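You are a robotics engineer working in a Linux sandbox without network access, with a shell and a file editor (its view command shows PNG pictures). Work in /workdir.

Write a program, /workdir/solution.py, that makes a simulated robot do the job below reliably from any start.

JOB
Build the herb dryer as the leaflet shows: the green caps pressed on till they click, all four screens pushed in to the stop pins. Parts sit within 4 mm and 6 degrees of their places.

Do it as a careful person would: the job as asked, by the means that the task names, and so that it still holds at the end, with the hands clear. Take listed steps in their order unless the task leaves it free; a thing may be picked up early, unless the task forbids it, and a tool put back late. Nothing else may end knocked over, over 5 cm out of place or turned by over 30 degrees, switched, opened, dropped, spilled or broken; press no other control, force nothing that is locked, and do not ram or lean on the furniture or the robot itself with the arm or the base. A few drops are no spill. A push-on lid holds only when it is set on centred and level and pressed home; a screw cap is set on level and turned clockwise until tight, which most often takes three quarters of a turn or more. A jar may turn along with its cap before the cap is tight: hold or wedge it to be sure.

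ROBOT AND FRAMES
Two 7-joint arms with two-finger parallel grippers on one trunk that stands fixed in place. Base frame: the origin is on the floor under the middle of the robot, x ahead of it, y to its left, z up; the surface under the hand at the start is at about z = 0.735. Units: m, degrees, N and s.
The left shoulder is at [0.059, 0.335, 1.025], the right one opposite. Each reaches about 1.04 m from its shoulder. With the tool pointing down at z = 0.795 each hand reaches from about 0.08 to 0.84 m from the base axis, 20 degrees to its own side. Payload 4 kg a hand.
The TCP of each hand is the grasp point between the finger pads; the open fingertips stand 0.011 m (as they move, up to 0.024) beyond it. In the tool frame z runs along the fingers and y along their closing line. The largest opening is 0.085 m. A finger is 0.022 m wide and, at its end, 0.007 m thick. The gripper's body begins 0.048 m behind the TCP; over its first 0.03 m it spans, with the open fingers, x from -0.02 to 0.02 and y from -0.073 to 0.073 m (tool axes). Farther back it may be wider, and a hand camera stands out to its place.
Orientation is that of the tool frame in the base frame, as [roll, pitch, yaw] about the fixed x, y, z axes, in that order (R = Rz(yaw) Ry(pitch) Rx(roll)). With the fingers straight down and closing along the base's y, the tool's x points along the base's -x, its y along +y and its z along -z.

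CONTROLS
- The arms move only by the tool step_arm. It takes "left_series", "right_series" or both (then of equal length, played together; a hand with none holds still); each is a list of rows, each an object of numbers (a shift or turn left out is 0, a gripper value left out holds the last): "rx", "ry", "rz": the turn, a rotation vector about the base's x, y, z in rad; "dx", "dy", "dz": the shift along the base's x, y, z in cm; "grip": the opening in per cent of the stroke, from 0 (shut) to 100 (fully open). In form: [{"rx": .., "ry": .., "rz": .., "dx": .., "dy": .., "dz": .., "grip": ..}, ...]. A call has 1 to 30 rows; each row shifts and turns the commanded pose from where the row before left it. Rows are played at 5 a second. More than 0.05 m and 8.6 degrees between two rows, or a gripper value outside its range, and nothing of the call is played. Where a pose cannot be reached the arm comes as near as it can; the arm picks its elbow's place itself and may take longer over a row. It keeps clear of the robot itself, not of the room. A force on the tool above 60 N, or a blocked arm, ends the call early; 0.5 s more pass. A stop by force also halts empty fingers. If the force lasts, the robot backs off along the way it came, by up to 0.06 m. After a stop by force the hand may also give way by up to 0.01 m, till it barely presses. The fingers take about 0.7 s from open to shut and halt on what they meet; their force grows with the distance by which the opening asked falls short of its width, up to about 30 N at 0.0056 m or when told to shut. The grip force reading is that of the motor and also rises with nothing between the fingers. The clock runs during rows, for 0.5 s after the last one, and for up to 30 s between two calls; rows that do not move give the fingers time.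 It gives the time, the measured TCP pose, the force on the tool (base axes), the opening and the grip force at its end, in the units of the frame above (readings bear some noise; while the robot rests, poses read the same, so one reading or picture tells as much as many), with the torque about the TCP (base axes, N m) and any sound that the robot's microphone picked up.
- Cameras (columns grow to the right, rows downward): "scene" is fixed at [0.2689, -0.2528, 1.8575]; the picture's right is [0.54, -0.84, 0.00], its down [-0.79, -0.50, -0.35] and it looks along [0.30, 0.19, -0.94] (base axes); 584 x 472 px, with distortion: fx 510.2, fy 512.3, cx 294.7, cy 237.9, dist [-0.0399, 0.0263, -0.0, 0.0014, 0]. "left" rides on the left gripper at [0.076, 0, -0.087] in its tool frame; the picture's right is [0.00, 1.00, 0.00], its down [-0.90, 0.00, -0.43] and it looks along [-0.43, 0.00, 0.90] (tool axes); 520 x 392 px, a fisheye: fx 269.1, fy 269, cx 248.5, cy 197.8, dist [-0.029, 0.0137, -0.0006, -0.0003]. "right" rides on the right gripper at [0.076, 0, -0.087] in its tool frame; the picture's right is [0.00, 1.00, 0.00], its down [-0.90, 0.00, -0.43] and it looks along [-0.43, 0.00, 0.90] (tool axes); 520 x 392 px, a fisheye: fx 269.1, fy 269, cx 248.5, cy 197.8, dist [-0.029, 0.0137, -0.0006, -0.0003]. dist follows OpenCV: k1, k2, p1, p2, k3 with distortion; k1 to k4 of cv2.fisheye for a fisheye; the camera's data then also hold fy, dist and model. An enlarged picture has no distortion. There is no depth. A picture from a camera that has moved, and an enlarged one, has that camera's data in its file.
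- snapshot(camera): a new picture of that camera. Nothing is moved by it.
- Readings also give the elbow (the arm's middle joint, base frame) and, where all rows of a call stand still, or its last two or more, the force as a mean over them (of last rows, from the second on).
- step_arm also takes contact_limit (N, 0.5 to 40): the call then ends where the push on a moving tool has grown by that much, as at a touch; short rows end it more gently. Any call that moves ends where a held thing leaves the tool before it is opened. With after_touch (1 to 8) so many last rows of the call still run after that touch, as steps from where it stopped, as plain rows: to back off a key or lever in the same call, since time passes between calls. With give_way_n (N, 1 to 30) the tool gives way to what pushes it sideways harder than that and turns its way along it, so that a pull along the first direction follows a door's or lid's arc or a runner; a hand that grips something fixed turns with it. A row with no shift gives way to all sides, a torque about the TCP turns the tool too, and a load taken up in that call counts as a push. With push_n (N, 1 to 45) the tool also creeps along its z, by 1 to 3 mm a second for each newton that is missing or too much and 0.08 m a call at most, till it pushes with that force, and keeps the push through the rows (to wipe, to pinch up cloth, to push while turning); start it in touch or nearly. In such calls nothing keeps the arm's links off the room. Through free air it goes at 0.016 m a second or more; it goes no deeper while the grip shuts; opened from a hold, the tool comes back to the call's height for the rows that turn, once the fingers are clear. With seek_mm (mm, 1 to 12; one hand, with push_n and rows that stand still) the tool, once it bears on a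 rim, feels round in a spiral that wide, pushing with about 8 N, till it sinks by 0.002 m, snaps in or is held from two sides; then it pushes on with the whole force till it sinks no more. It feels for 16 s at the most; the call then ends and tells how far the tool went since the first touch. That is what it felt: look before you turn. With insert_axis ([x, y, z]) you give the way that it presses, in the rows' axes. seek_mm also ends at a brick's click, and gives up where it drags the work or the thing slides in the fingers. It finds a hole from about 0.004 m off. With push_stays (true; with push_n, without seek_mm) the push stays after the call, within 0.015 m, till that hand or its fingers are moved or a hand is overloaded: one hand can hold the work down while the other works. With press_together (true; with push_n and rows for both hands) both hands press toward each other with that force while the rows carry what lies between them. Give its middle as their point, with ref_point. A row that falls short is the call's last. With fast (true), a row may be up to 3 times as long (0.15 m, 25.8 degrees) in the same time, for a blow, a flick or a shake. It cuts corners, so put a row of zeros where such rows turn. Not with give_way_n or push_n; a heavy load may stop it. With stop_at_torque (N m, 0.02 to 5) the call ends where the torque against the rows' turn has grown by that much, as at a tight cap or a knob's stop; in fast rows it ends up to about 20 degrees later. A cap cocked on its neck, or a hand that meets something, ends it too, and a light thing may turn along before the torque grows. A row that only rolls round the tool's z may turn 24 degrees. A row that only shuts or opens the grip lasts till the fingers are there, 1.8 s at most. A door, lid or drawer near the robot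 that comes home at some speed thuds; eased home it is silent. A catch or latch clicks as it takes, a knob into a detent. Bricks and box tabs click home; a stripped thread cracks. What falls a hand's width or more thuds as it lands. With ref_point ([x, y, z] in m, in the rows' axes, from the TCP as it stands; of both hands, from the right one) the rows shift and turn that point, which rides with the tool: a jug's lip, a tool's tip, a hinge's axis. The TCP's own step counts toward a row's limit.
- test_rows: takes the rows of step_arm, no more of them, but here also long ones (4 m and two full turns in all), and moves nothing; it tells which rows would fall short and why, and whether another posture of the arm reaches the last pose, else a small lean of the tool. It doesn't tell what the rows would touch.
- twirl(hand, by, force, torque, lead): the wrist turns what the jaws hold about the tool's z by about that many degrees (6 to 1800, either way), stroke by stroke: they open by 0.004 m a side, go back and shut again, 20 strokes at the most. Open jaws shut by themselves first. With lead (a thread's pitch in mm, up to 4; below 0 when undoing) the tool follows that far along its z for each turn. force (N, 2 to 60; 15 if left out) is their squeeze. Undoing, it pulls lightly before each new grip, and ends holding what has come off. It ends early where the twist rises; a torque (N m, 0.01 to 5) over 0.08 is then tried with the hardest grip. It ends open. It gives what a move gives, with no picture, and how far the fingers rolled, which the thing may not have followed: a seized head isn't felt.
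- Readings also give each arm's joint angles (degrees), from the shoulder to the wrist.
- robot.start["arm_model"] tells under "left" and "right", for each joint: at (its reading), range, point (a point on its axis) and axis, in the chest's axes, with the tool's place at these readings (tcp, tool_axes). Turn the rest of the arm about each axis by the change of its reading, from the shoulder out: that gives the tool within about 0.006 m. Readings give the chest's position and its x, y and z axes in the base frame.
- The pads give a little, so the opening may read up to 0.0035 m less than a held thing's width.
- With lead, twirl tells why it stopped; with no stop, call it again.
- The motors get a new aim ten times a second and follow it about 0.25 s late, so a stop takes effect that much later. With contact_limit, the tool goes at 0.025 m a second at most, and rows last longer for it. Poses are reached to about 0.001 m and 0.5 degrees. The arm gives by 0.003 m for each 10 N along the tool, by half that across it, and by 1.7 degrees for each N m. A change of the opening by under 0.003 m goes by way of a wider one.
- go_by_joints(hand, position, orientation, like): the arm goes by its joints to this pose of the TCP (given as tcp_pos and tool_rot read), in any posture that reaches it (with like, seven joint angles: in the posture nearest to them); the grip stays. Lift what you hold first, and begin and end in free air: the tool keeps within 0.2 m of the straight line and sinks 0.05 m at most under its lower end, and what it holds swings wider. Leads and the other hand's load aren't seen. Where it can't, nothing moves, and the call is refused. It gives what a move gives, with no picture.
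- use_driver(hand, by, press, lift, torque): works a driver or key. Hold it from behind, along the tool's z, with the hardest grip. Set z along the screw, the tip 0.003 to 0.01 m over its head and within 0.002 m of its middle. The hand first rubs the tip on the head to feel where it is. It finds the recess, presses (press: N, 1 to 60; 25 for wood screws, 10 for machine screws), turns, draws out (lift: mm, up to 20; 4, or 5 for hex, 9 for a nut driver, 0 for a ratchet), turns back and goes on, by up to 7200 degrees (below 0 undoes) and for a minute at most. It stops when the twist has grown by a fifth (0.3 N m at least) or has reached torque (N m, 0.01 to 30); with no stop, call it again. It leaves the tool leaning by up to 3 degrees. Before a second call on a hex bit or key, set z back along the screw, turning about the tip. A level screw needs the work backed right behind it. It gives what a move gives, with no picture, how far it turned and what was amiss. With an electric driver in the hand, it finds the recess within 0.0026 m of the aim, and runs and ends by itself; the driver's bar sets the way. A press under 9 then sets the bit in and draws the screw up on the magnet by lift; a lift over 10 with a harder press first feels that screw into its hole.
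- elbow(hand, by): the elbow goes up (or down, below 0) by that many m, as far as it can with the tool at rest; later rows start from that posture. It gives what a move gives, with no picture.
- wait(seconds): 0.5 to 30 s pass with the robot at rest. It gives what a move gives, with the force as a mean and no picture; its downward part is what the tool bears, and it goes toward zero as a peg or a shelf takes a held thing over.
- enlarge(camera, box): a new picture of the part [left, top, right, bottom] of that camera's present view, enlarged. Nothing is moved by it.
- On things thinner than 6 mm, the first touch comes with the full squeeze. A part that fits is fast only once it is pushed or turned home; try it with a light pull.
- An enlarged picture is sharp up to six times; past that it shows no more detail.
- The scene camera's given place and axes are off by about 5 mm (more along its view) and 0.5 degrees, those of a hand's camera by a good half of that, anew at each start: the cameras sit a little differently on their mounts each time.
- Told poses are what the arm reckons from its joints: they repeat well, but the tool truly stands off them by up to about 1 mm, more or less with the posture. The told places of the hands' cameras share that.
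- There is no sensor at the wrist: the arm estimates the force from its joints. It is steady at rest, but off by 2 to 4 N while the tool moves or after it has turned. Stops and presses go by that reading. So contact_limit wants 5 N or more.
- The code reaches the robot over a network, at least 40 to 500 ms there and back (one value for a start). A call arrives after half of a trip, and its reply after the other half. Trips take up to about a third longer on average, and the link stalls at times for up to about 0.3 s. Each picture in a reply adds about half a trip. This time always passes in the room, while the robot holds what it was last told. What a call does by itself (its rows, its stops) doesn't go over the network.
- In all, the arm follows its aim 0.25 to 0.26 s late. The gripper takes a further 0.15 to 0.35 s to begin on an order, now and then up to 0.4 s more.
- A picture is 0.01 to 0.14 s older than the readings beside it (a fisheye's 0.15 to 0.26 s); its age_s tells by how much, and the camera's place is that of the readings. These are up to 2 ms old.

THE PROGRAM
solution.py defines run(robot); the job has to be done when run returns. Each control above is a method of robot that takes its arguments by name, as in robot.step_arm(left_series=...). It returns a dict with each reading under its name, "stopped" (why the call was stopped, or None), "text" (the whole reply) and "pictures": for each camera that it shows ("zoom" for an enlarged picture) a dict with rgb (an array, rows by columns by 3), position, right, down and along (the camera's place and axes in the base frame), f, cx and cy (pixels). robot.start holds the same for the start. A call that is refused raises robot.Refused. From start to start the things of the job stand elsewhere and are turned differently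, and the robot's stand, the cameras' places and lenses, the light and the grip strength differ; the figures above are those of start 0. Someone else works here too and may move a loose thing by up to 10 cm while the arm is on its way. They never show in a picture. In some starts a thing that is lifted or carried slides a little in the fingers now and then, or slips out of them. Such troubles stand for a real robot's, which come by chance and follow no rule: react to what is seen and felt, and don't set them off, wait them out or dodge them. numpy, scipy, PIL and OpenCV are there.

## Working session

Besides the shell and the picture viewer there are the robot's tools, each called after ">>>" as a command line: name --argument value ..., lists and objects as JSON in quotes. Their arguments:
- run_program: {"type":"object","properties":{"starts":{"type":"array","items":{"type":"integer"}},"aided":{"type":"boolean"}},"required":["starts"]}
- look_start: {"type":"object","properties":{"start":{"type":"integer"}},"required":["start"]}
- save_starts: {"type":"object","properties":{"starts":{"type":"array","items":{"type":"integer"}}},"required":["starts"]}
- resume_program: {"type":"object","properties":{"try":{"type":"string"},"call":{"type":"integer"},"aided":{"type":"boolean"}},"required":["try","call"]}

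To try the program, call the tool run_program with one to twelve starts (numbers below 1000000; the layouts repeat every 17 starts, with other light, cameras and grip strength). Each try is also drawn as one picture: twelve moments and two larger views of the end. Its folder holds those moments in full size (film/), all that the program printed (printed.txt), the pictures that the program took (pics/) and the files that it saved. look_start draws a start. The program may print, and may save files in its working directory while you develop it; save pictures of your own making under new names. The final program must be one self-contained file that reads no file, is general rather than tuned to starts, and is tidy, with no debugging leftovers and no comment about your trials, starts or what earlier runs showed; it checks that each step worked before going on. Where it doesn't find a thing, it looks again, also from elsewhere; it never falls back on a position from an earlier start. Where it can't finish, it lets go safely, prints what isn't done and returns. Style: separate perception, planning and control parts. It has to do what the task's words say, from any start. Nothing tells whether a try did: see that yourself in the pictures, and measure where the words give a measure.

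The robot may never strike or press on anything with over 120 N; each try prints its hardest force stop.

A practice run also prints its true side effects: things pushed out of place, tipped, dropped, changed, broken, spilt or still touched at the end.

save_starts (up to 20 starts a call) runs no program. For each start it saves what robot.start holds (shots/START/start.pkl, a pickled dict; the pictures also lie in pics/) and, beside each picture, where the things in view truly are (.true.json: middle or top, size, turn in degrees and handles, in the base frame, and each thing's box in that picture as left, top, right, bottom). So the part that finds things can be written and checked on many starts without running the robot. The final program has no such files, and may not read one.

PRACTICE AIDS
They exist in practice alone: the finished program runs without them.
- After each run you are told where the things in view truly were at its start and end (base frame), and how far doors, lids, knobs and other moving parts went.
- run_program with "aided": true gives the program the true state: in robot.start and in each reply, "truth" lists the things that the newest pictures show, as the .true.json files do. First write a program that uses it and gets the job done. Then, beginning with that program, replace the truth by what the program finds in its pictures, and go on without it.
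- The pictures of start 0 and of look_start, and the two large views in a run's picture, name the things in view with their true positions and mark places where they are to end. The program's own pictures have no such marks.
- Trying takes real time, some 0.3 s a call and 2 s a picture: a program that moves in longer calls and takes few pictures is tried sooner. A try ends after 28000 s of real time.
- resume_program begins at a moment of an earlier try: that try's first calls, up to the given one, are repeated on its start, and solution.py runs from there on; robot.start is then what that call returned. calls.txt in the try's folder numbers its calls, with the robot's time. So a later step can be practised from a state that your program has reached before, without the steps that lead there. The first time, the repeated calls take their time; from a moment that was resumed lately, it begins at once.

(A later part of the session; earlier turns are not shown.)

>>> run_program --starts '[73,75,77,78,79,80,81,82,83,84,85,86]'

```text
start 73: the program ran to its end; ended at 2019 s after 1038 calls; force stops 0; side effects: none; picture: runs/025_start73/film.png
truly, at the start (base frame, m): side frame middle [0.531, 0.299, 0.837], turned -90.0 degrees; top rail middle [0.401, -0.034, 0.75], turned -90.0 degrees; stop pin middle [0.417, 0.307, 0.839], turned -90.0 degrees; side frame middle [0.531, -0.368, 0.837], turned 90.0 degrees; top rail middle [0.346, -0.034, 0.75], turned -90.0 degrees; stop pin middle [0.415, -0.375, 0.839], turned -90.0 degrees; gauze screen middle [0.384, 0.181, 0.752], turned -90.0 degrees; gauze screen middle [0.372, -0.244, 0.752], turned -77.0 degrees; gauze screen middle [0.538, 0.181, 0.752], turned -90.0 degrees; gauze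 screen middle [0.538, -0.249, 0.752], turned -90.0 degrees; green cap middle [0.453, 0.345, 0.753], turned -127.0 degrees; green cap middle [0.392, -0.447, 0.744], turned 180.0 degrees; green cap middle [0.521, 0.376, 0.744], turned -119.0 degrees; green cap middle [0.616, -0.497, 0.744], turned -50.0 degrees; dryer base middle [0.521, -0.034, 0.757], turned -90.0 degrees; dryer work board middle [0.461, -0.034, 0.762], turned -90.0 degrees
truly, at the end (base frame, m): side frame middle [0.521, 0.042, 0.845], turned -90.0 degrees; top rail middle [0.57, -0.034, 0.923], turned -90.0 degrees; stop pin middle [0.571, 0.001, 0.849], turned 165.0 degrees; side frame middle [0.521, -0.11, 0.845], turned 90.0 degrees; top rail middle [0.474, -0.035, 0.923], turned -90.0 degrees; stop pin middle [0.571, -0.071, 0.849], turned -135.0 degrees; gauze screen middle [0.505, -0.033, 0.788], turned -90.0 degrees; gauze screen middle [0.505, -0.034, 0.82], turned -90.0 degrees; gauze screen middle [0.506, -0.034, 0.884], turned -90.0 degrees; gauze screen middle [0.505, -0.034, 0.852], turned -90.0 degrees; green cap middle [0.473, 0.046, 0.938], turned 98.0 degrees; green cap middle [0.569, -0.115, 0.938], turned -50.0 degrees; green cap middle [0.569, 0.046, 0.938], turned -134.0 degrees; green cap middle [0.473, -0.114, 0.938], turned 25.0 degrees
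front rail: the top rail left the fingers
front rail: the top rail is not where it was
The herb dryer is built.

start 75: the program ran to its end; ended at 1694 s after 925 calls; force stops 0; side effects: none; picture: runs/025_start75/film.png
truly, at the start (base frame, m): side frame middle [0.631, 0.249, 0.837], turned -90.0 degrees; top rail middle [0.501, -0.084, 0.75], turned -90.0 degrees; stop pin middle [0.517, 0.257, 0.839], turned -90.0 degrees; side frame middle [0.631, -0.418, 0.837], turned 90.0 degrees; top rail middle [0.446, -0.084, 0.75], turned -90.0 degrees; stop pin middle [0.515, -0.425, 0.839], turned -90.0 degrees; gauze screen middle [0.484, 0.131, 0.752], turned -90.0 degrees; gauze screen middle [0.484, -0.299, 0.752], turned -90.0 degrees; gauze screen middle [0.638, 0.131, 0.752], turned -90.0 degrees; gauze screen middle [0.724, -0.284, 0.751], turned -174.0 degrees; green cap middle [0.765, 0.075, 0.744], turned -101.0 degrees; green cap middle [0.549, -0.461, 0.753], turned 57.0 degrees; green cap middle [0.4, 0.242, 0.744], turned -37.0 degrees; green cap middle [0.496, -0.495, 0.744], turned 178.0 degrees; dryer work board middle [0.561, -0.084, 0.762], turned -90.0 degrees; dryer base middle [0.621, -0.084, 0.757], turned -90.0 degrees
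truly, at the end (base frame, m): side frame middle [0.621, -0.008, 0.845], turned -90.0 degrees; top rail middle [0.67, -0.085, 0.923], turned -90.0 degrees; stop pin middle [0.671, -0.05, 0.849], turned 165.0 degrees; side frame middle [0.621, -0.16, 0.845], turned 90.0 degrees; top rail middle [0.574, -0.084, 0.923], turned -90.0 degrees; stop pin middle [0.671, -0.12, 0.85], turned -135.0 degrees; gauze screen middle [0.605, -0.085, 0.788], turned -90.0 degrees; gauze screen middle [0.605, -0.084, 0.82], turned -90.0 degrees; gauze screen middle [0.606, -0.084, 0.852], turned -90.0 degrees; gauze screen middle [0.606, -0.085, 0.884], turned -90.0 degrees; green cap middle [0.573, -0.004, 0.938], turned -131.0 degrees; green cap middle [0.669, -0.165, 0.938], turned -152.0 degrees; green cap middle [0.669, -0.004, 0.938], turned -38.0 degrees; green cap middle [0.573, -0.165, 0.938], turned -152.0 degrees; door lever middle [0.139, 0.572, 1.021], turned to -0.0 degrees (shut 0.0, open 40.0)
truly, parts that move: door lever turns from 0 (shut) to 40 (open) degrees: -0 at the start, -0 to -0 on the way, -0 at the end
The herb dryer is built.

start 77: the program ran to its end; ended at 1750 s after 929 calls; force stops 0; side effects: none; picture: runs/025_start77/film.png
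truly, at the start (base frame, m): side frame middle [0.531, 0.399, 0.837], turned -90.0 degrees; top rail middle [0.379, 0.049, 0.75], turned -93.0 degrees; stop pin middle [0.417, 0.407, 0.839], turned -90.0 degrees; side frame middle [0.531, -0.268, 0.837], turned 90.0 degrees; top rail middle [0.671, 0.003, 0.741], turned -98.0 degrees; stop pin middle [0.415, -0.275, 0.839], turned -90.0 degrees; gauze screen middle [0.348, 0.269, 0.752], turned 83.0 degrees; gauze screen middle [0.384, -0.149, 0.752], turned -90.0 degrees; gauze screen middle [0.522, 0.273, 0.752], turned -169.0 degrees; gauze screen middle [0.538, -0.149, 0.752], turned -90.0 degrees; green cap middle [0.357, 0.522, 0.744], turned 56.0 degrees; green cap middle [0.484, -0.403, 0.744], turned -62.0 degrees; green cap middle [0.548, 0.437, 0.753], turned 156.0 degrees; green cap middle [0.387, -0.331, 0.753], turned 87.0 degrees; dryer work board middle [0.461, 0.066, 0.762], turned -90.0 degrees; dryer base middle [0.521, 0.066, 0.757], turned -90.0 degrees
truly, at the end (base frame, m): side frame middle [0.522, 0.142, 0.845], turned -90.0 degrees; top rail middle [0.474, 0.066, 0.923], turned -90.0 degrees; stop pin middle [0.571, 0.102, 0.85], turned -46.0 degrees; side frame middle [0.521, -0.01, 0.845], turned 90.0 degrees; top rail middle [0.57, 0.066, 0.923], turned -90.0 degrees; stop pin middle [0.571, 0.032, 0.85], turned 15.0 degrees; gauze screen middle [0.506, 0.066, 0.884], turned -90.0 degrees; gauze screen middle [0.505, 0.065, 0.788], turned -90.0 degrees; gauze screen middle [0.506, 0.065, 0.852], turned -90.0 degrees; gauze screen middle [0.506, 0.066, 0.82], turned -90.0 degrees; green cap middle [0.474, 0.146, 0.938], turned 25.0 degrees; green cap middle [0.569, -0.015,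 0.938], turned 27.0 degrees; green cap middle [0.57, 0.146, 0.938], turned 114.0 degrees; green cap middle [0.473, -0.015, 0.938], turned 102.0 degrees
The herb dryer is built.

start 78: the program ran to its end; ended at 1522 s after 872 calls; force stops 0; side effects: none; picture: runs/025_start78/film.png
truly, at the start (base frame, m): side frame middle [0.581, 0.249, 0.837], turned -90.0 degrees; top rail middle [0.412, -0.081, 0.75], turned 98.0 degrees; stop pin middle [0.467, 0.257, 0.839], turned -90.0 degrees; side frame middle [0.581, -0.418, 0.837], turned 90.0 degrees; top rail middle [0.34, -0.009, 0.741], turned -88.0 degrees; stop pin middle [0.465, -0.425, 0.839], turned -90.0 degrees; gauze screen middle [0.434, 0.131, 0.752], turned -90.0 degrees; gauze screen middle [0.434, -0.299, 0.752], turned -90.0 degrees; gauze screen middle [0.588, 0.131, 0.752], turned -90.0 degrees; gauze screen middle [0.588, -0.299, 0.752], turned -90.0 degrees; green cap middle [0.472, 0.367, 0.744], turned 110.0 degrees; green cap middle [0.588, -0.478, 0.753], turned 107.0 degrees; green cap middle [0.566, 0.315, 0.753], turned -141.0 degrees; green cap middle [0.471, -0.547, 0.744], turned 129.0 degrees; dryer base middle [0.571, -0.084, 0.757], turned -90.0 degrees; dryer work board middle [0.511, -0.084, 0.762], turned -90.0 degrees
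truly, at the end (base frame, m): side frame middle [0.571, -0.008, 0.845], turned -90.0 degrees; top rail middle [0.619, -0.084, 0.923], turned 90.0 degrees; stop pin middle [0.621, -0.051, 0.849], turned 165.0 degrees; side frame middle [0.571, -0.16, 0.845], turned 90.0 degrees; top rail middle [0.523, -0.085, 0.923], turned -90.0 degrees; stop pin middle [0.621, -0.119, 0.849], turned 15.0 degrees; gauze screen middle [0.555, -0.084, 0.82], turned -90.0 degrees; gauze screen middle [0.555, -0.085, 0.788], turned -90.0 degrees; gauze screen middle [0.555, -0.084, 0.852], turned -90.0 degrees; gauze screen middle [0.555, -0.085, 0.884], turned -90.0 degrees; green cap middle [0.523, -0.004, 0.938], turned 65.0 degrees; green cap middle [0.619, -0.165, 0.938], turned 122.0 degrees; green cap middle [0.619, -0.004, 0.938], turned 145.0 degrees; green cap middle [0.523, -0.165, 0.938], turned 174.0 degrees
The herb dryer is built.

start 79: the program ran to its end; ended at 1990 s after 1003 calls; force stops 0; side effects: none; picture: runs/025_start79/film.png
truly, at the start (base frame, m): side frame middle [0.631, 0.249, 0.837], turned -90.0 degrees; top rail middle [0.501, -0.084, 0.75], turned -90.0 degrees; stop pin middle [0.517, 0.257, 0.839], turned -90.0 degrees; side frame middle [0.631, -0.418, 0.837], turned 90.0 degrees; top rail middle [0.391, 0.027, 0.741], turned 92.0 degrees; stop pin middle [0.515, -0.425, 0.839], turned -90.0 degrees; gauze screen middle [0.484, 0.131, 0.752], turned -90.0 degrees; gauze screen middle [0.484, -0.299, 0.752], turned -90.0 degrees; gauze screen middle [0.694, 0.116, 0.752], turned 88.0 degrees; gauze screen middle [0.638, -0.299, 0.752], turned -90.0 degrees; green cap middle [0.807, 0.202, 0.744], turned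 123.0 degrees; green cap middle [0.571, -0.553, 0.744], turned -162.0 degrees; green cap middle [0.457, 0.327, 0.744], turned -43.0 degrees; green cap middle [0.573, -0.464, 0.753], turned 64.0 degrees; dryer work board middle [0.561, -0.084, 0.762], turned -90.0 degrees; dryer base middle [0.621, -0.084, 0.757], turned -90.0 degrees
truly, at the end (base frame, m): side frame middle [0.621, -0.008, 0.845], turned -90.0 degrees; top rail middle [0.67, -0.085, 0.923], turned -90.0 degrees; stop pin middle [0.671, -0.05, 0.85], turned 165.0 degrees; side frame middle [0.621, -0.16, 0.845], turned 90.0 degrees; top rail middle [0.573, -0.084, 0.923], turned 90.0 degrees; stop pin middle [0.671, -0.121, 0.85], turned -15.0 degrees; gauze screen middle [0.605, -0.084, 0.788], turned -90.0 degrees; gauze screen middle [0.605, -0.084, 0.82], turned -90.0 degrees; gauze screen middle [0.605, -0.085, 0.884], turned -90.0 degrees; gauze screen middle [0.606, -0.084, 0.852], turned -90.0 degrees; green cap middle [0.573, -0.004, 0.938], turned 108.0 degrees; green cap middle [0.669, -0.165, 0.938], turned 154.0 degrees; green cap middle [0.669, -0.004, 0.938], turned 2.0 degrees; green cap middle [0.573, -0.165, 0.938], turned 63.0 degrees
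screen 4: the screen left the fingers
The herb dryer is built.

start 80: the program ran to its end; ended at 910 s after 457 calls; force stops 0; side effects: none; picture: runs/025_start80/film.png
truly, at the start (base frame, m): side frame middle [0.581, 0.349, 0.837], turned -90.0 degrees; top rail middle [0.451, 0.016, 0.75], turned -90.0 degrees; stop pin middle [0.467, 0.357, 0.839], turned -90.0 degrees; side frame middle [0.581, -0.317, 0.837], turned 90.0 degrees; top rail middle [0.372, -0.001, 0.75], turned -110.0 degrees; stop pin middle [0.465, -0.325, 0.839], turned -90.0 degrees; gauze screen middle [0.434, 0.231, 0.752], turned -90.0 degrees; gauze screen middle [0.434, -0.199, 0.752], turned -90.0 degrees; gauze screen middle [0.588, 0.231, 0.752], turned -90.0 degrees; gauze screen middle [0.588, -0.199, 0.752], turned -90.0 degrees; green cap middle [0.392, 0.462, 0.744], turned 77.0 degrees; green cap middle [0.524, -0.451, 0.744], turned 80.0 degrees; green cap middle [0.344, 0.123, 0.744], turned 23.0 degrees; green cap middle [0.529, -0.498, 0.744], turned -20.0 degrees; dryer base middle [0.571, 0.016, 0.757], turned -90.0 degrees; dryer work board middle [0.511, 0.016, 0.762], turned -90.0 degrees
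truly, at the end (base frame, m): side frame middle [0.571, 0.092, 0.845], turned -90.0 degrees; top rail middle [0.472, 0.038, 0.75], turned -91.0 degrees; stop pin middle [0.467, 0.357, 0.839], turned -90.0 degrees; side frame middle [0.571, -0.06, 0.845], turned 90.0 degrees; top rail middle [0.619, 0.016, 0.923], turned 90.0 degrees; stop pin middle [0.465, -0.325, 0.839], turned -90.0 degrees; gauze screen middle [0.434, 0.231, 0.752], turned -90.0 degrees; gauze screen middle [0.434, -0.199, 0.752], turned -90.0 degrees; gauze screen middle [0.588, 0.231, 0.752], turned -90.0 degrees; gauze screen middle [0.588, -0.199, 0.752], turned -90.0 degrees; green cap middle [0.392, 0.462, 0.744], turned 77.0 degrees; green cap middle [0.524, -0.451, 0.744], turned 80.0 degrees; green cap middle [0.344, 0.123, 0.744], turned 23.0 degrees; green cap middle [0.529, -0.498, 0.744], turned -20.0 degrees
rear rail: the top rail is not where it was
rear rail: no grasp brings the top rail to its place
front rail: no grasp brings the top rail to its place
front rail: no grasp brings the top rail to its place
front rail: no grasp brings the top rail to its place
front rail: no grasp brings the top rail to its place
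front rail: no grasp brings the top rail to its place
front rail: no grasp brings the top rail to its place
front rail: no grasp brings the top rail to its place
Stopped because the front rail could not be fitted. Not done: front rail, right cap of the rear rail, left cap of the rear rail, right cap of the front rail, left cap of the front rail, right stop pin, left stop pin, screen 1, screen 2, screen 3, screen 4.

start 81: the program ran to its end; ended at 1511 s after 598 calls; force stops 0; side effects: none; picture: runs/025_start81/film.png
truly, at the start (base frame, m): side frame middle [0.531, 0.399, 0.837], turned -90.0 degrees; top rail middle [0.401, 0.066, 0.75], turned -90.0 degrees; stop pin middle [0.417, 0.407, 0.839], turned -90.0 degrees; side frame middle [0.531, -0.268, 0.837], turned 90.0 degrees; top rail middle [0.322, 0.068, 0.75], turned -93.0 degrees; stop pin middle [0.415, -0.275, 0.839], turned -90.0 degrees; gauze screen middle [0.384, 0.281, 0.752], turned -90.0 degrees; gauze screen middle [0.384, -0.149, 0.752], turned -90.0 degrees; gauze screen middle [0.538, 0.281, 0.752], turned -90.0 degrees; gauze screen middle [0.538, -0.149, 0.752], turned -90.0 degrees; green cap middle [0.336, 0.462, 0.753], turned -175.0 degrees; green cap middle [0.313, -0.399, 0.744], turned 37.0 degrees; green cap middle [0.585, 0.525, 0.744], turned -135.0 degrees; green cap middle [0.629, -0.307, 0.746], turned -141.0 degrees; dryer work board middle [0.461, 0.066, 0.762], turned -90.0 degrees; dryer base middle [0.521, 0.066, 0.757], turned -90.0 degrees
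truly, at the end (base frame, m): side frame middle [0.564, 0.08, 0.845], turned -86.0 degrees; top rail middle [0.667, 0.001, 0.767], turned -36.0 degrees; stop pin middle [0.417, 0.407, 0.839], turned -90.0 degrees; side frame middle [0.574, -0.072, 0.844], turned 94.0 degrees; top rail middle [0.322, 0.068, 0.75], turned -93.0 degrees; stop pin middle [0.415, -0.276, 0.839], turned -90.0 degrees; gauze screen middle [0.384, 0.281, 0.752], turned -90.0 degrees; gauze screen middle [0.384, -0.149, 0.752], turned -90.0 degrees; gauze screen middle [0.538, 0.281, 0.752], turned -90.0 degrees; gauze screen middle [0.559, -0.184, 0.752], turned -91.0 degrees; green cap middle [0.336, 0.462, 0.753], turned -175.0 degrees; green cap middle [0.313, -0.399, 0.744], turned 37.0 degrees; green cap middle [0.585, 0.525, 0.744], turned -135.0 degrees; green cap middle [0.629, -0.307, 0.746], turned -141.0 degrees
rear rail: the top rail is not where it was
rear rail: the top rail is not where it was
rear rail: no grasp brings the top rail to its place
rear rail: the top rail is not where it was
rear rail: the top rail is not where it was
rear rail: no grasp brings the top rail to its place
rear rail: no grasp brings the top rail to its place
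Stopped because the rear rail could not be fitted. Not done: rear rail, front rail, right cap of the rear rail, left cap of the rear rail, right cap of the front rail, left cap of the front rail, right stop pin, left stop pin, screen 1, screen 2, screen 3, screen 4.

start 82: the program ran to its end; ended at 2165 s after 1141 calls; force stops 0; side effects: none; picture: runs/025_start82/film.png
truly, at the start (base frame, m): side frame middle [0.531, 0.299, 0.837], turned -90.0 degrees; top rail middle [0.401, -0.034, 0.75], turned -90.0 degrees; stop pin middle [0.417, 0.307, 0.839], turned -90.0 degrees; side frame middle [0.531, -0.368, 0.837], turned 90.0 degrees; top rail middle [0.346, -0.034, 0.75], turned -90.0 degrees; stop pin middle [0.415, -0.375, 0.839], turned -90.0 degrees; gauze screen middle [0.384, 0.181, 0.752], turned -90.0 degrees; gauze screen middle [0.384, -0.249, 0.752], turned -90.0 degrees; gauze screen middle [0.643, 0.153, 0.749], turned 2.0 degrees; gauze screen middle [0.538, -0.249, 0.752], turned -90.0 degrees; green cap middle [0.533, 0.169, 0.753], turned 77.0 degrees; green cap middle [0.287, -0.188, 0.744], turned -42.0 degrees; green cap middle [0.421, 0.442, 0.744], turned -17.0 degrees; green cap middle [0.504, -0.407, 0.753], turned 158.0 degrees; dryer base middle [0.521, -0.034, 0.757], turned -90.0 degrees; dryer work board middle [0.461, -0.034, 0.762], turned -90.0 degrees
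truly, at the end (base frame, m): side frame middle [0.521, 0.042, 0.845], turned -90.0 degrees; top rail middle [0.474, -0.034, 0.923], turned -90.0 degrees; stop pin middle [0.571, 0.001, 0.849], turned -180.0 degrees; side frame middle [0.521, -0.111, 0.845], turned 90.0 degrees; top rail middle [0.57, -0.034, 0.923], turned -90.0 degrees; stop pin middle [0.571, -0.07, 0.85], turned 0.0 degrees; gauze screen middle [0.505, -0.035, 0.82], turned -90.0 degrees; gauze screen middle [0.505, -0.034, 0.788], turned -90.0 degrees; gauze screen middle [0.505, -0.035, 0.884], turned -90.0 degrees; gauze screen middle [0.505, -0.034, 0.852], turned -90.0 degrees; green cap middle [0.473, 0.046, 0.938], turned 79.0 degrees; green cap middle [0.569, -0.115, 0.938], turned -43.0 degrees; green cap middle [0.569, 0.046, 0.938], turned -46.0 degrees; green cap middle [0.473, -0.115, 0.938], turned -171.0 degrees
truly, parts that move: door lever turns from 0 (shut) to 40 (open) degrees: -0 at the start, -0 to -0 on the way, -0 at the end
rear rail: the top rail left the fingers
rear rail: the top rail is not where it was
screen 1: the screen left the fingers
screen 2: the screen is not where it was
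The herb dryer is built.

start 83: the program ran to its end; ended at 1666 s after 921 calls; force stops 0; side effects: none; picture: runs/025_start83/film.png
truly, at the start (base frame, m): side frame middle [0.581, 0.299, 0.837], turned -90.0 degrees; top rail middle [0.451, -0.034, 0.75], turned -90.0 degrees; stop pin middle [0.467, 0.307, 0.839], turned -90.0 degrees; side frame middle [0.581, -0.368, 0.837], turned 90.0 degrees; top rail middle [0.396, -0.034, 0.75], turned -90.0 degrees; stop pin middle [0.465, -0.375, 0.839], turned -90.0 degrees; gauze screen middle [0.434, 0.181, 0.752], turned -90.0 degrees; gauze screen middle [0.434, -0.249, 0.752], turned -90.0 degrees; gauze screen middle [0.588, 0.181, 0.752], turned -90.0 degrees; gauze screen middle [0.588, -0.249, 0.752], turned -90.0 degrees; green cap middle [0.411, 0.427, 0.744], turned -14.0 degrees; green cap middle [0.719, -0.438, 0.744], turned -23.0 degrees; green cap middle [0.363, 0.324, 0.753], turned 12.0 degrees; green cap middle [0.363, -0.359, 0.753], turned -109.0 degrees; dryer base middle [0.571, -0.034, 0.757], turned -90.0 degrees; dryer work board middle [0.511, -0.034, 0.762], turned -90.0 degrees
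truly, at the end (base frame, m): side frame middle [0.571, 0.042, 0.845], turned -90.0 degrees; top rail middle [0.62, -0.034, 0.923], turned -90.0 degrees; stop pin middle [0.621, 0.002, 0.849], turned -178.0 degrees; side frame middle [0.571, -0.11, 0.845], turned 90.0 degrees; top rail middle [0.523, -0.034, 0.923], turned -90.0 degrees; stop pin middle [0.621, -0.068, 0.849], turned -15.0 degrees; gauze screen middle [0.555, -0.034, 0.788], turned -90.0 degrees; gauze screen middle [0.555, -0.034, 0.82], turned -90.0 degrees; gauze screen middle [0.555, -0.034, 0.852], turned -90.0 degrees; gauze screen middle [0.555, -0.034, 0.884], turned -90.0 degrees; green cap middle [0.523, 0.046, 0.938], turned -90.0 degrees; green cap middle [0.619, -0.115, 0.938], turned 22.0 degrees; green cap middle [0.619, 0.046, 0.938], turned 58.0 degrees; green cap middle [0.523, -0.115, 0.938], turned -124.0 degrees
The herb dryer is built.

start 84: the program ran to its end; ended at 1750 s after 957 calls; force stops 0; side effects: none; picture: runs/025_start84/film.png
truly, at the start (base frame, m): side frame middle [0.531, 0.249, 0.837], turned -90.0 degrees; top rail middle [0.401, -0.084, 0.75], turned -90.0 degrees; stop pin middle [0.417, 0.257, 0.839], turned -90.0 degrees; side frame middle [0.531, -0.417, 0.837], turned 90.0 degrees; top rail middle [0.346, -0.084, 0.75], turned -90.0 degrees; stop pin middle [0.415, -0.425, 0.839], turned -90.0 degrees; gauze screen middle [0.384, 0.131, 0.752], turned -90.0 degrees; gauze screen middle [0.384, -0.299, 0.752], turned -90.0 degrees; gauze screen middle [0.538, 0.131, 0.752], turned -90.0 degrees; gauze screen middle [0.538, -0.299, 0.752], turned -90.0 degrees; green cap middle [0.64, 0.097, 0.744], turned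 -83.0 degrees; green cap middle [0.471, -0.534, 0.744], turned 82.0 degrees; green cap middle [0.644, 0.293, 0.744], turned -30.0 degrees; green cap middle [0.366, -0.593, 0.744], turned -66.0 degrees; dryer base middle [0.521, -0.084, 0.757], turned -90.0 degrees; dryer work board middle [0.461, -0.084, 0.762], turned -90.0 degrees
truly, at the end (base frame, m): side frame middle [0.521, -0.008, 0.845], turned -90.0 degrees; top rail middle [0.57, -0.084, 0.923], turned -90.0 degrees; stop pin middle [0.571, -0.049, 0.849], turned -67.0 degrees; side frame middle [0.521, -0.16, 0.845], turned 90.0 degrees; top rail middle [0.472, -0.084, 0.923], turned -90.0 degrees; stop pin middle [0.571, -0.121, 0.849], turned -119.0 degrees; gauze screen middle [0.505, -0.084, 0.788], turned -90.0 degrees; gauze screen middle [0.505, -0.084, 0.82], turned -90.0 degrees; gauze screen middle [0.505, -0.083, 0.852], turned -90.0 degrees; gauze screen middle [0.505, -0.084, 0.884], turned -90.0 degrees; green cap middle [0.473, -0.003, 0.938], turned -82.0 degrees; green cap middle [0.569, -0.164, 0.938], turned 142.0 degrees; green cap middle [0.569, -0.004, 0.938], turned 19.0 degrees; green cap middle [0.473, -0.164, 0.938], turned 24.0 degrees
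The herb dryer is built.

start 85: the program ran to its end; ended at 1819 s after 1005 calls; force stops 0; side effects: none; picture: runs/025_start85/film.png
truly, at the start (base frame, m): side frame middle [0.631, 0.249, 0.837], turned -90.0 degrees; top rail middle [0.501, -0.084, 0.75], turned -90.0 degrees; stop pin middle [0.517, 0.257, 0.839], turned -90.0 degrees; side frame middle [0.631, -0.418, 0.837], turned 90.0 degrees; top rail middle [0.446, -0.084, 0.75], turned -90.0 degrees; stop pin middle [0.515, -0.425, 0.839], turned -90.0 degrees; gauze screen middle [0.484, 0.131, 0.752], turned -90.0 degrees; gauze screen middle [0.468, -0.283, 0.752], turned 9.0 degrees; gauze screen middle [0.638, 0.131, 0.752], turned -90.0 degrees; gauze screen middle [0.638, -0.299, 0.752], turned -90.0 degrees; green cap middle [0.574, 0.289, 0.753], turned 154.0 degrees; green cap middle [0.563, -0.517, 0.744], turned 58.0 degrees; green cap middle [0.703, 0.354, 0.744], turned 142.0 degrees; green cap middle [0.41, -0.546, 0.744], turned -94.0 degrees; dryer work board middle [0.561, -0.084, 0.762], turned -90.0 degrees; dryer base middle [0.621, -0.084, 0.757], turned -90.0 degrees
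truly, at the end (base frame, m): side frame middle [0.621, -0.008, 0.845], turned -90.0 degrees; top rail middle [0.669, -0.084, 0.923], turned -90.0 degrees; stop pin middle [0.671, -0.049, 0.849], turned 165.0 degrees; side frame middle [0.621, -0.16, 0.845], turned 90.0 degrees; top rail middle [0.573, -0.084, 0.923], turned -89.0 degrees; stop pin middle [0.671, -0.119, 0.849], turned 15.0 degrees; gauze screen middle [0.605, -0.084, 0.788], turned -90.0 degrees; gauze screen middle [0.605, -0.083, 0.884], turned -90.0 degrees; gauze screen middle [0.605, -0.084, 0.82], turned -90.0 degrees; gauze screen middle [0.605, -0.084, 0.852], turned -90.0 degrees; green cap middle [0.573, -0.004, 0.938], turned 2.0 degrees; green cap middle [0.669, -0.164, 0.938], turned 153.0 degrees; green cap middle [0.669, -0.004, 0.938], turned 67.0 degrees; green cap middle [0.573, -0.165, 0.938], turned -49.0 degrees
The herb dryer is built.

start 86: the program ran to its end; ended at 2079 s after 989 calls; force stops 0; side effects: none; picture: runs/025_start86/film.png
truly, at the start (base frame, m): side frame middle [0.631, 0.349, 0.837], turned -90.0 degrees; top rail middle [0.501, 0.016, 0.75], turned -90.0 degrees; stop pin middle [0.517, 0.357, 0.839], turned -90.0 degrees; side frame middle [0.631, -0.318, 0.837], turned 90.0 degrees; top rail middle [0.446, 0.016, 0.75], turned -90.0 degrees; stop pin middle [0.515, -0.325, 0.839], turned -90.0 degrees; gauze screen middle [0.484, 0.231, 0.752], turned -90.0 degrees; gauze screen middle [0.484, -0.199, 0.752], turned -90.0 degrees; gauze screen middle [0.677, 0.227, 0.752], turned -176.0 degrees; gauze screen middle [0.698, -0.184, 0.752], turned -4.0 degrees; green cap middle [0.568, 0.401, 0.753], turned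 -118.0 degrees; green cap middle [0.39, -0.163, 0.744], turned 176.0 degrees; green cap middle [0.39, 0.093, 0.744], turned -152.0 degrees; green cap middle [0.505, -0.368, 0.753], turned -107.0 degrees; dryer work board middle [0.561, 0.016, 0.762], turned -90.0 degrees; dryer base middle [0.621, 0.016, 0.757], turned -90.0 degrees
truly, at the end (base frame, m): side frame middle [0.622, 0.092, 0.845], turned -90.0 degrees; top rail middle [0.67, 0.016, 0.923], turned 90.0 degrees; stop pin middle [0.671, 0.051, 0.85], turned 164.0 degrees; side frame middle [0.621, -0.06, 0.845], turned 90.0 degrees; top rail middle [0.574, 0.016, 0.923], turned -90.0 degrees; stop pin middle [0.671, -0.019, 0.85], turned -152.0 degrees; gauze screen middle [0.605, 0.017, 0.788], turned -90.0 degrees; gauze screen middle [0.605, 0.017, 0.82], turned -90.0 degrees; gauze screen middle [0.606, 0.017, 0.852], turned -90.0 degrees; gauze screen middle [0.606, 0.017, 0.884], turned -90.0 degrees; green cap middle [0.574, 0.097, 0.938], turned -105.0 degrees; green cap middle [0.669, -0.065, 0.938], turned -155.0 degrees; green cap middle [0.67, 0.097, 0.938], turned -42.0 degrees; green cap middle [0.573, -0.065, 0.938], turned -90.0 degrees; door lever middle [0.139, 0.672, 1.021], turned to -0.0 degrees (shut 0.0, open 40.0)
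truly, parts that move: door lever turns from 0 (shut) to 40 (open) degrees: -0 at the start, -0 to -0 on the way, -0 at the end
front rail: the top rail is not where it was
The herb dryer is built.
```

```bash
cd /workdir && ls runs/025_start80 runs/025_start81 && ls runs/025_start80/pics | wc -l && ls runs/025_start81/pics | wc -l && head -5 runs/025_start80/calls.txt && cat runs/025_start80/printed.txt && cat src/e_plan.py
```

```text
runs/025_start80:
calls.txt
film
film.png
pics
printed.txt
solution.py

runs/025_start81:
calls.txt
film
film.png
pics
printed.txt
solution.py
258
304
1 5.8 s go_by_joints
2 8.6 s go_by_joints
3 11.1 s go_by_joints
4 12.2 s wait
5 12.2 s enlarge
rear rail: the top rail is not where it was
rear rail: no grasp brings the top rail to its place
front rail: no grasp brings the top rail to its place
front rail: no grasp brings the top rail to its place
front rail: no grasp brings the top rail to its place
front rail: no grasp brings the top rail to its place
front rail: no grasp brings the top rail to its place
front rail: no grasp brings the top rail to its place
front rail: no grasp brings the top rail to its place
Stopped because the front rail could not be fitted. Not done: front rail, right cap of the rear rail, left cap of the rear rail, right cap of the front rail, left cap of the front rail, right stop pin, left stop pin, screen 1, screen 2, screen 3, screen 4.


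class Setback(Exception):
    """A step did not go as planned; it may still work after a fresh look."""


class Blocked(Setback):
    """There is no free path."""


class Refusal(Setback):
    """The robot would not make a move."""


# A pinch is a place where the fingers can close along its y, with the tool coming down its z and
# tilted about its y: (pose in the part, width in mm, largest tilt, penalty).
PINCHES = {
    FRAME: [(shift(z=0.15), 9, 30, 0)]
    + [(shift(z=0.154) @ turn("x", side), 21.7, 60, 4) for side in (-90, 90)],
    RAIL: [(shift(y=y) @ turn("z", 90), 20, 45, 40 * y) for y in (0, 0.02, 0.05, 0.085)]
    + [(turn("YZ", [90, 90]), 12, 45, 4)],
    CAP: [(shift(z=z), 19, 180, 0) for z in (0, 0.005)],
    PIN: [(shift(z=z), 18, 105, 0) for z in (0.183, 0.188)],
    SCREEN: [(shift(-0.064, 0, z), 17, 180, 0) for z in (0.008, 0.012)]
    + [(shift(-0.067, 0, 0.01), 17, 15, 0.5)]
    + [(shift(0, y, 0.01), 9, 15, 2) for y in (-0.0705, 0.0705)]
    + [(shift(0.0455, 0, 0.01) @ turn("z", 90), 9, 15, 2)]}

# The points of a held part that go in first; the hand's camera has to see some of them.
LEADS = {FRAME: [(x, y, 0) for x in (-0.061, 0.061) for y in (-0.005, 0.005)],
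         RAIL: [(x, y, 0.006) for x in (-0.005, 0.005) for y in (-0.081, 0.081)],
         CAP: [(0, 0, -0.025), (0, 0, -0.035)],
         PIN: [(0, 0, -0.03), (0, 0, -0.04)],
         SCREEN: [(x, y, 0.016) for x in (-0.042, 0.042) for y in (-0.075, 0.075)]}

# How far the fingertips may go beyond a pinch, and how much wider than the part they may open.
DEPTHS = (10, 6.5, 4.3, 1.8, -1, -4.3)
FINGER_ROOMS = (16 * MM, 9 * MM, 4 * MM)
APPROACH = 45 * MM


class Grasp:
    """The tool's pose in a part's frame and the width between the pads; also how much of a pad
    covers the part (mm^2), how long their contact is (mm) and how much the camera sees."""

    def __init__(self, shape, pose, width, penalty=0.0):
        self.pose, self.width = pose, width
        hand, tip = Body(gripper(width), pose), fingertip(width)
        pad = np.array([(x, 0, -z) for x in range(-10, 11) for z in np.arange(0.5, 37)]) * MM
        self.area = np.sum(shape.distance(apply(pose, pad + tip * UP)) < 0)
        core = pad[(np.abs(pad[:, 0]) < 9 * MM) & (pad[:, 2] < -2 * MM)]
        contact = core[shape.distance(apply(pose, core + (0, width / 2 - 0.05 * MM, tip))) < 0]
        self.span = norm(np.ptp(contact, axis=0)) / MM if len(contact) else 0
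        self.cost = penalty + 300 / max(self.area, 1) + 25 / max(self.span, 1)
        eye, leads = (pose @ CAMERA)[:3, 3], np.array(LEADS[shape])
        x, y, z = apply(inv(pose @ CAMERA), leads).T
        self.sight = np.mean((np.abs(x) < 1.2 * z) & (np.abs(y) < 0.85 * z)
                             & ~hand.hides(leads, eye) & ~shape.hides(leads, eye))


@functools.lru_cache(maxsize=None)
def grasps_of(shape):
    grasps = []
    for site, width, most, penalty in PINCHES[shape]:
        width *= MM
        tilts = [tilt for tilt in range(-165, 181, 15) if abs(tilt) <= most]
        flips = (0,) if shape.twins is ROUND else (0, 180)
        for tilt, flip, depth in itertools.product(tilts, flips, DEPTHS):
            pose = site @ turn("YZ", [180 + tilt, flip]) @ shift(z=depth * MM - fingertip(width))
            hands = [Body(gripper(width + 4 * MM), pose @ shift(aside * MM, 0, -back * MM))
                     for aside in (-1.5, 1.5) for back in (0, 8)]
            if clearance(hands, shape.surface, 0.01).min() > 1.4 * MM:
                grasps.append(Grasp(shape, pose, width, penalty))
    return [grasp for grasp in grasps if grasp.area > 80 and grasp.span > 6]


def presses():
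    """The ways to set the shut fingers on the middle of a cap's top."""
    return [Grasp(CAP, shift(z=CAP.high[2]) @ turn("y", 180 + tilt)
                  @ shift(11 * MM * np.sign(tilt), 0, -fingertip(0)), 0.0)
            for tilt in range(-45, 46, 15)]


Reach = namedtuple("Reach", "cost pose opening outside inside away")
Transfer = namedtuple("Transfer", "cost arm grasp pick place station")


class Station:
    """A pose at which a part is taken or left, and the straight way by which it goes or comes.

    A reach tells how an arm serves it: the part's pose (of those that look alike), how wide the
    hand opens, and its postures: drawn back, at the part, and at the far end of the part's way."""

    def __init__(self, planner, part, pose, way):
        place = planner.place
        self.planner, self.shape, self.pose, self.way = planner, part.shape, pose, way
        self.obstacles = place.bodies(but=part)
        self._postures = functools.lru_cache(None)(self._postures)
        self._crowding = functools.lru_cache(None)(self._crowding)
        ground = place.ground_under(apply(pose, part.shape.middle))
        self.floor = (place.table if ground in (place.table, None) else place.board).top[2, 3]

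    def reach(self, arm, grasp, coming_from=None):
        """The best way for the arm to serve the station with this grasp, or None."""
        joints, costs = self._postures(arm, grasp)
        if coming_from is not None and len(costs):
            costs = costs + travel_cost(coming_from, joints[0])
        best = None
        for twin in np.argsort(costs.min(1, initial=np.inf)):
            if costs[twin].min() >= (best.cost if best else np.inf):
                break
            crowding, opening = self._crowding(grasp, twin)
            totals = costs[twin] + crowding
            for index in np.argsort(totals):
                if totals[index] >= (best.cost - 0.3 if best else np.inf):
                    break
                if self.planner.arm_room(arm, joints[:, twin, index]).min() > Planner.MARGIN:
                    best = Reach(totals[index], self.pose @ self.shape.twins[twin], opening,
                                 *joints[:, twin, index])
        return best

    def _postures(self, arm, grasp):
        tools = self.pose @ self.shape.twins @ grasp.pose
        above = apply(tools, gripper(grasp.width).corners)[..., 2].min(1) > self.floor
        if not above.any():
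            return None, np.zeros((0, 0))
        keys = np.array([tools @ shift(z=-APPROACH), tools, shift(*self.way) @ tools])
        joints, costs = arm.kinematics.inverse(keys.reshape(-1, 4, 4))
        joints, costs = joints.reshape(3, len(tools), -1, 7), costs.reshape(3, len(tools), -1)
        sweep = np.abs(np.diff(joints, axis=0)).max((0, 3))
        slant = angle_between(tools[:, :3, 2], -UP)[:, None]
        across = max(-np.sign(arm.kinematics.shoulder[1]) * self.pose[1, 3] - 0.1, 0)
        costs = (costs.max(0) + sweep / 40 + (slant / 45) ** 2 + 10 * across
                 + 2 * self.planner.repeats(tools)[:, None])
        return joints, np.where((sweep < 60) & above[:, None], costs, np.inf)

    def _crowding(self, grasp, twin):
        """A penalty for how near the hand comes to other things (infinite if it would touch), and
        the widest opening for which there is room."""
        tool = self.pose @ self.shape.twins[twin] @ grasp.pose
        laden = self._room(grasp.width, [shift(*t * self.way) @ tool for t in (0, 0.25, 0.6, 1)])
        for penalty, extra in enumerate(FINGER_ROOMS if laden > 0 else ()):
            opening = grasp.width + extra
            empty = self._room(opening, [tool @ shift(z=-t * APPROACH) for t in (0, 0.5, 1)])
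            if empty > 0:
                return 1.5 * penalty + 2 - min(laden, empty) / (7.5 * MM), opening
        return np.inf, None

    def _room(self, gap, tools):
        """The hand's spare distance from other things; the floor counts only if it is touched."""
        skin, room = gripper(gap).surface, 15 * MM
        points, slack = apply(np.array(tools), skin), np.where(skin[:, 2] > 0, MM, 5 * MM)
        for body in bodies_near(self.obstacles, points, 20 * MM):
            least = np.min(body.distance(points, 20 * MM) - slack)
            if least < 0:
                return least
            if body.shape not in (BOARD, TABLE):
                room = min(room, least)
        return room


def travel_cost(start, postures):
    """Bending the wrist over to its other side takes a wide swing of the hand."""
    change, flipped = np.abs(postures - start), postures[..., 5] * start[5] < 0
    return change.max(-1) / 100 + flipped * change[..., 5] / 30


class Planner:
    """Chooses grasps, postures, points of view and free paths. While one arm gets about, the
    other waits, as a rule in its parking posture."""

    MARGIN = 25 * MM
    LINK_RADIUS = 60 * MM

    def __init__(self, place, arms):
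        self.place, self.arms, self.rng = place, arms, np.random.default_rng(0)
        self.parking = {arm: self._parking(arm) for arm in arms}
        self.tried_tools = []

    def repeats(self, tools):
        """For each tool pose, how often a hand has gone to take a part in much that pose."""
        tried = np.reshape(self.tried_tools, (-1, 1, 4, 4))
        return np.sum((norm((tools - tried)[..., 3]) < 20 * MM)
                      & ((tools * tried)[..., :3, :3].sum((2, 3)) > 2.8), axis=0)

    def _parking(self, arm):
        """A posture beside the work that keeps well off the wall."""
        side = np.sign(arm.kinematics.shoulder[1])
        y = side * max(side * self.place.base.pose[1, 3] + 0.44, 0.3)
        tools = np.array([shift(x, y, 1.08) @ turn("ZY", [90 * side, 180]) for x in (0.3, 0.34)])
        joints, costs = arm.kinematics.inverse(tools)
        joints = joints.reshape(-1, 7)
        return joints[np.argmin(costs.ravel() - 400 * self.room(arm, joints, [arm.other.joints]))]

    def _robot_bodies(self, arm, other_joints):
        """The trunk and the other arm, in each of the given postures or else parked."""
        other, bodies = arm.other, [Body(TRUNK, LEVEL)]
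        for joints in other_joints or [self.parking[other]]:
            tool, elbow, wrist = other.kinematics.forward(joints)
            bodies += [Body(LINK, along(elbow, end - elbow))
                       for end in (other.kinematics.shoulder, wrist)]
            bodies.append(Body(gripper(other.gap), tool))
        return bodies

    def arm_room(self, arm, postures, other_joints=None):
        """For each posture, the distance of the arm's links from all else, and that of its hand
        from the robot itself."""
        tools, elbows, wrists = arm.kinematics.forward(postures)
        steps = np.linspace(0, 1, 6)[:, None, None]
        shoulder = arm.kinematics.shoulder
        centres = np.concatenate([elbows + 0.5 * steps * (shoulder - elbows),
                                  elbows + steps * (wrists - elbows)])
        robot = self._robot_bodies(arm, other_joints)
        hand = apply(tools, np.vstack([gripper(0.04).corners, gripper(0.04).surface[::16]]))
        return np.minimum(
            clearance(robot + self.place.bodies(), centres, 0.12).min(0) - self.LINK_RADIUS,
            clearance(robot, hand, 0.08).min(1) - 0.02)

    def room(self, arm, postures, other_joints=None):
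        """For each posture, how far the arm, its hand and its load are from touching anything."""
        skin = gripper(arm.gap).surface[::3]
        if arm.load:
            skin = np.vstack([skin, apply(inv(arm.pose), arm.load.surface)])
        points = apply(arm.kinematics.forward(postures)[0], skin)
        return np.minimum(
            clearance(self.place.bodies(but=arm.load), points, 2 * self.MARGIN).min(1),
            self.arm_room(arm, postures, other_joints))

    def footing(self, arm, postures):
        """For each posture, how far the load is inside the table's open edges, less a share of its
        height over the table."""
        if not arm.load:
            return np.ones(len(postures))
        tools = inv(self.place.table.top) @ arm.kinematics.forward(postures)[0]
        x, y, z = apply(tools @ inv(arm.pose), [arm.load.middle])[:, 0].T
        return np.minimum(x - TABLE.low[0], y - TABLE.low[1]) - 0.3 * z

    def route(self, arm, goal):
        """The postures through which the arm can swing freely to the goal. If it can be, a load
        stays low and over the table."""
        footing = min(*self.footing(arm, np.array([arm.joints, goal])), 0.1)
        tries = [(1, 0.02), (0.6, 0.02)] + [(0.6, 0.06), (0.6, np.inf)] * bool(arm.load)
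        for share, slack in tries:
            if postures := self._route(arm, goal, share * self.MARGIN, footing - slack):
                return postures
        raise Blocked(f"the {arm.hand} arm has no free path")

    def _route(self, arm, goal, margin, footing):
        other, ends = [arm.other.joints], np.array([arm.joints, goal])
        end_room = self.room(arm, ends, other) - 2 * MM
        end_points = arm.kinematics.forward(ends)[0][:, :3, 3]

        def is_free(a, b):
            path = np.linspace(a, b, int(np.max(np.abs(b - a) / (1.5, 1.5, 2, 2, 3, 3, 6))) + 3)
            track = arm.kinematics.forward(path)[0][:, :3, 3]
            bulge = norm(track - np.linspace(track[0], track[-1], len(track))).max()
            dip = track[[0, -1], 2].min() - track[:, 2].min()
            if (bulge > 0.17 or dip > 0.035 or self.footing(arm, path).min() < footing
                    or np.any(arm.kinematics.is_refused(path[1:]))):
                return False
            needed = np.min(end_room + 0.2 * norm(track[:, None] - end_points), axis=1)
            return all(np.all(self.room(arm, path[k::4], other) > np.minimum(needed[k::4], margin))
                       for k in range(min(4, len(path))))

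        stops = self._detours(arm, *ends)
        usable = (self.room(arm, stops, other) > margin) & (self.footing(arm, stops) > footing)
        nodes = np.vstack([ends, stops[usable]])
        leg_is_free = functools.lru_cache(None)(lambda a, b: is_free(nodes[a], nodes[b]))
        lengths = norm(nodes[:, None] - nodes) ** 1.3 + 60
        for _ in range(600):
            onward, path = dijkstra(lengths, indices=1, return_predecessors=True)[1], [0]
            if onward[0] < 0:
                break
            while path[-1] != 1:
                path.append(onward[path[-1]])
            legs = [sorted(leg) for leg in zip(path, path[1:])]
            if all(leg_is_free(*leg) for leg in legs):
                return list(nodes[path[1:]])
            for a, b in legs:
                if not leg_is_free(a, b):
                    lengths[a, b] = lengths[b, a] = np.inf
                    lengths[[node for node in (a, b) if node > 1]] += 30
        return None

    def _detours(self, arm, start, goal):
        """Postures at and between start and goal with the hand raised, and shifted at random from
        the arc of the swing or from a place in the box that the two span."""
        rng = self.rng
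        share, lift, scatter = np.array(list(itertools.product(
            (0, 0, 0.17, 0.25, 0.33, 0.42, 0.5, 0.58, 0.67, 0.75, 0.83, 1, 1),
            (0.015, 0.03, 0.06, 0.1, 0.16, 0.24, 0.32), (0, 0.3, 0.6, 1, 1.3)))).T[..., None]
        shares = share + scatter * share * (1 - share) * rng.normal(size=(len(share), 7))
        straight = rng.random(share.shape) < 0.5
        stops = start + np.where(straight, share, shares) * (goal - start)

        def place(joints):
            return arm.kinematics.forward(joints)[0][..., :3, 3]

        in_box = np.clip(share + 0.6 * scatter * rng.normal(size=(len(share), 3)), -0.1, 1.1)
        line = place(start) + in_box * (place(goal) - place(start))
        moves = (straight * (line - place(stops))
                 + lift * (UP + scatter * rng.normal(size=line.shape) * (1, 1, 0.4)))
        for _ in range(4):
            track = place(stops[:, None] + np.eye(8, 7))
            stops = stops + (moves[:, None] / 4 @ np.linalg.pinv(track[:, :7] - track[:, 7:]))[:, 0]
        return stops[np.isfinite(arm.kinematics.strain(stops))]

    def viewpoint(self, arm, points, distance, dislike, but=None, other_joints=None):
        """A posture from which the hand's camera sees the points. `dislike` rates the directions
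        from the points to the eye, together with the tool poses."""
        target = (points.min(0) + points.max(0)) / 2
        directions = [UP] + [turn("ZY", [azimuth, slant])[:3, 2] for azimuth in range(0, 360, 30)
                             for slant in (12, 25, 38, 52, 65, 78)]
        eyes = np.array([target + scale * distance * d for scale in (1, 1.4) for d in directions])
        sights = np.array([along(eye, target - eye) for eye in eyes])
        tools = (sights[:, None] @ ROUND[::2] @ inv(SIGHT)).reshape(-1, 4, 4)
        bodies = self.place.bodies(but) + self._robot_bodies(arm, other_joints)
        points = points[::len(points) // 40 + 1]
        lines = np.tile(points, (len(eyes), 1)), np.repeat(eyes, len(points), axis=0)
        hidden = np.any([body.hides(*lines) for body in bodies], axis=0)
        eye_costs = 8 * hidden.reshape(len(eyes), -1).mean(1) + 3 * norm(eyes - target) / distance
        joints, costs = arm.kinematics.inverse(tools)
        costs += travel_cost(arm.joints, joints)
        totals = (costs.min(1) + np.repeat(eye_costs, 12)
                  + dislike(np.repeat(unit(eyes - target), 12, axis=0), tools))
        order = np.argsort(totals)[:np.isfinite(totals).sum()]
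        for first in range(0, len(order), 12):
            batch = order[first:first + 12]
            postures = joints[batch, costs[batch].argmin(1)]
            if (free := self.room(arm, postures, other_joints) > 1.4 * self.MARGIN).any():
                return postures[free][0]
        raise Setback(f"the {arm.hand} hand finds no point of view")

    def transfer(self, source, target, holds):
        """The best of the holds (arm and grasp) that takes a part from one station to another."""
        best = None
        for arm, grasp, penalty in holds:
            pick = source.reach(arm, grasp, arm.joints)
            if pick and (best is None or penalty + pick.cost < best.cost):
                if place := target.reach(arm, grasp, pick.away):
                    cost = penalty + pick.cost + place.cost
                    if best is None or cost < best.cost:
                        best = Transfer(cost, arm, grasp, pick, place, target)
        return best

    def holds(self, shape):
        """Each arm with each grasp, the firmest first."""
        return sorted(((arm, grasp, grasp.cost) for arm in self.arms for grasp in grasps_of(shape)),
                      key=lambda hold: hold[2])

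    def next_transfer(self, part, source, goal):
        """The move that brings a part to its goal or, if no grasp suits both ends, the first of
        the moves that lay it down in a better way. If possible, the hand's camera sees the goal."""
        holds = self.holds(part.shape)
        sighted = [(arm, grasp, cost + 3 * (1 - grasp.sight))
                   for arm, grasp, cost in holds if grasp.sight > 0]
        for last_holds in (sighted, holds):
            if move := (self.transfer(source, goal, last_holds)
                        or self._restaging(part, source, goal, last_holds)):
                return move
        raise Setback(f"no grasp brings the {part.shape.name} to its place")

    def _restaging(self, part, source, goal, last_holds):
        holds = self.holds(part.shape)
        first_holds = [hold for hold in holds if source.reach(*hold[:2])]
        onward = [(arm, grasp, cost + reach.cost) for arm, grasp, cost in last_holds
                  if (reach := goal.reach(arm, grasp))]
        stages = self.stages(part) if first_holds else []
        for _ in range(3):
            onward.sort(key=lambda hold: hold[2])
            useful = [(stage, cost) for stage in stages
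                      if (cost := next((cost + reach.cost for arm, grasp, cost in onward
                                        if (reach := stage.reach(arm, grasp))), None))]
            moves = ((self.transfer(source, stage, first_holds), cost)
                     for stage, cost in sorted(useful, key=lambda entry: entry[1]))
            moves = list(itertools.islice(((move, cost) for move, cost in moves if move), 5))
            if moves:
                return min(moves, key=lambda entry: entry[0].cost + entry[1])[0]
            onward = [hold for hold in holds if any(stage.reach(*hold[:2]) for stage, _ in useful)]
        return None

    def stages(self, part, height=0.0):
        """For each way in which the part can lie, the roomiest spots on (or over) the board."""
        cell, top = 5 * MM, self.place.board.top
        origin = TABLE.low[:2] - 0.1
        axes = np.arange(origin[0], 0.25, cell), np.arange(origin[1], 0.6, cell), 0.0
        floor = np.stack(np.meshgrid(*axes, indexing="ij"), -1)[:, :, 0]
        room = np.min([body.distance(apply(top @ shift(z=5 * MM), floor), 0.06)
                       for body in self.place.bodies(but=part)
                       if body.shape not in (BOARD, TABLE)], axis=0)
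        inset = np.minimum(floor - BOARD.low, BOARD.high - floor)[..., :2].min(-1)
        spots = floor[::2, ::2][inset[::2, ::2] > min(0.045, 2 * part.shape.radius)]
        if part.shape.twins is ROUND:
            room = np.minimum(room, inset)
        stations = []
        for rest in part.shape.rests:
            upright = part.shape.twins is ROUND and abs(rest[2, 2]) > 0.9
            for yaw in (0,) if upright else range(0, 360, 30):
                pose = turn("z", yaw) @ part.shape.lying(rest)
                outline = apply(pose, part.shape.surface[::2])[:, :2]
                x, y = np.round((spots[:, None, :2] + outline - origin) / cell).astype(int).T
                clear = room[x, y].min(0)
                for wish in ((-0.14, -0.12, 0), (-0.14, 0.12, 0)):
                    best = np.argmax(clear - 0.08 * norm(spots - wish))
                    if clear[best] > 8 * MM:
                        lying = top @ shift(*spots[best] + height * UP) @ pose
                        stations.append(Station(self, part, lying, 0.04 * UP))
        return stations
```

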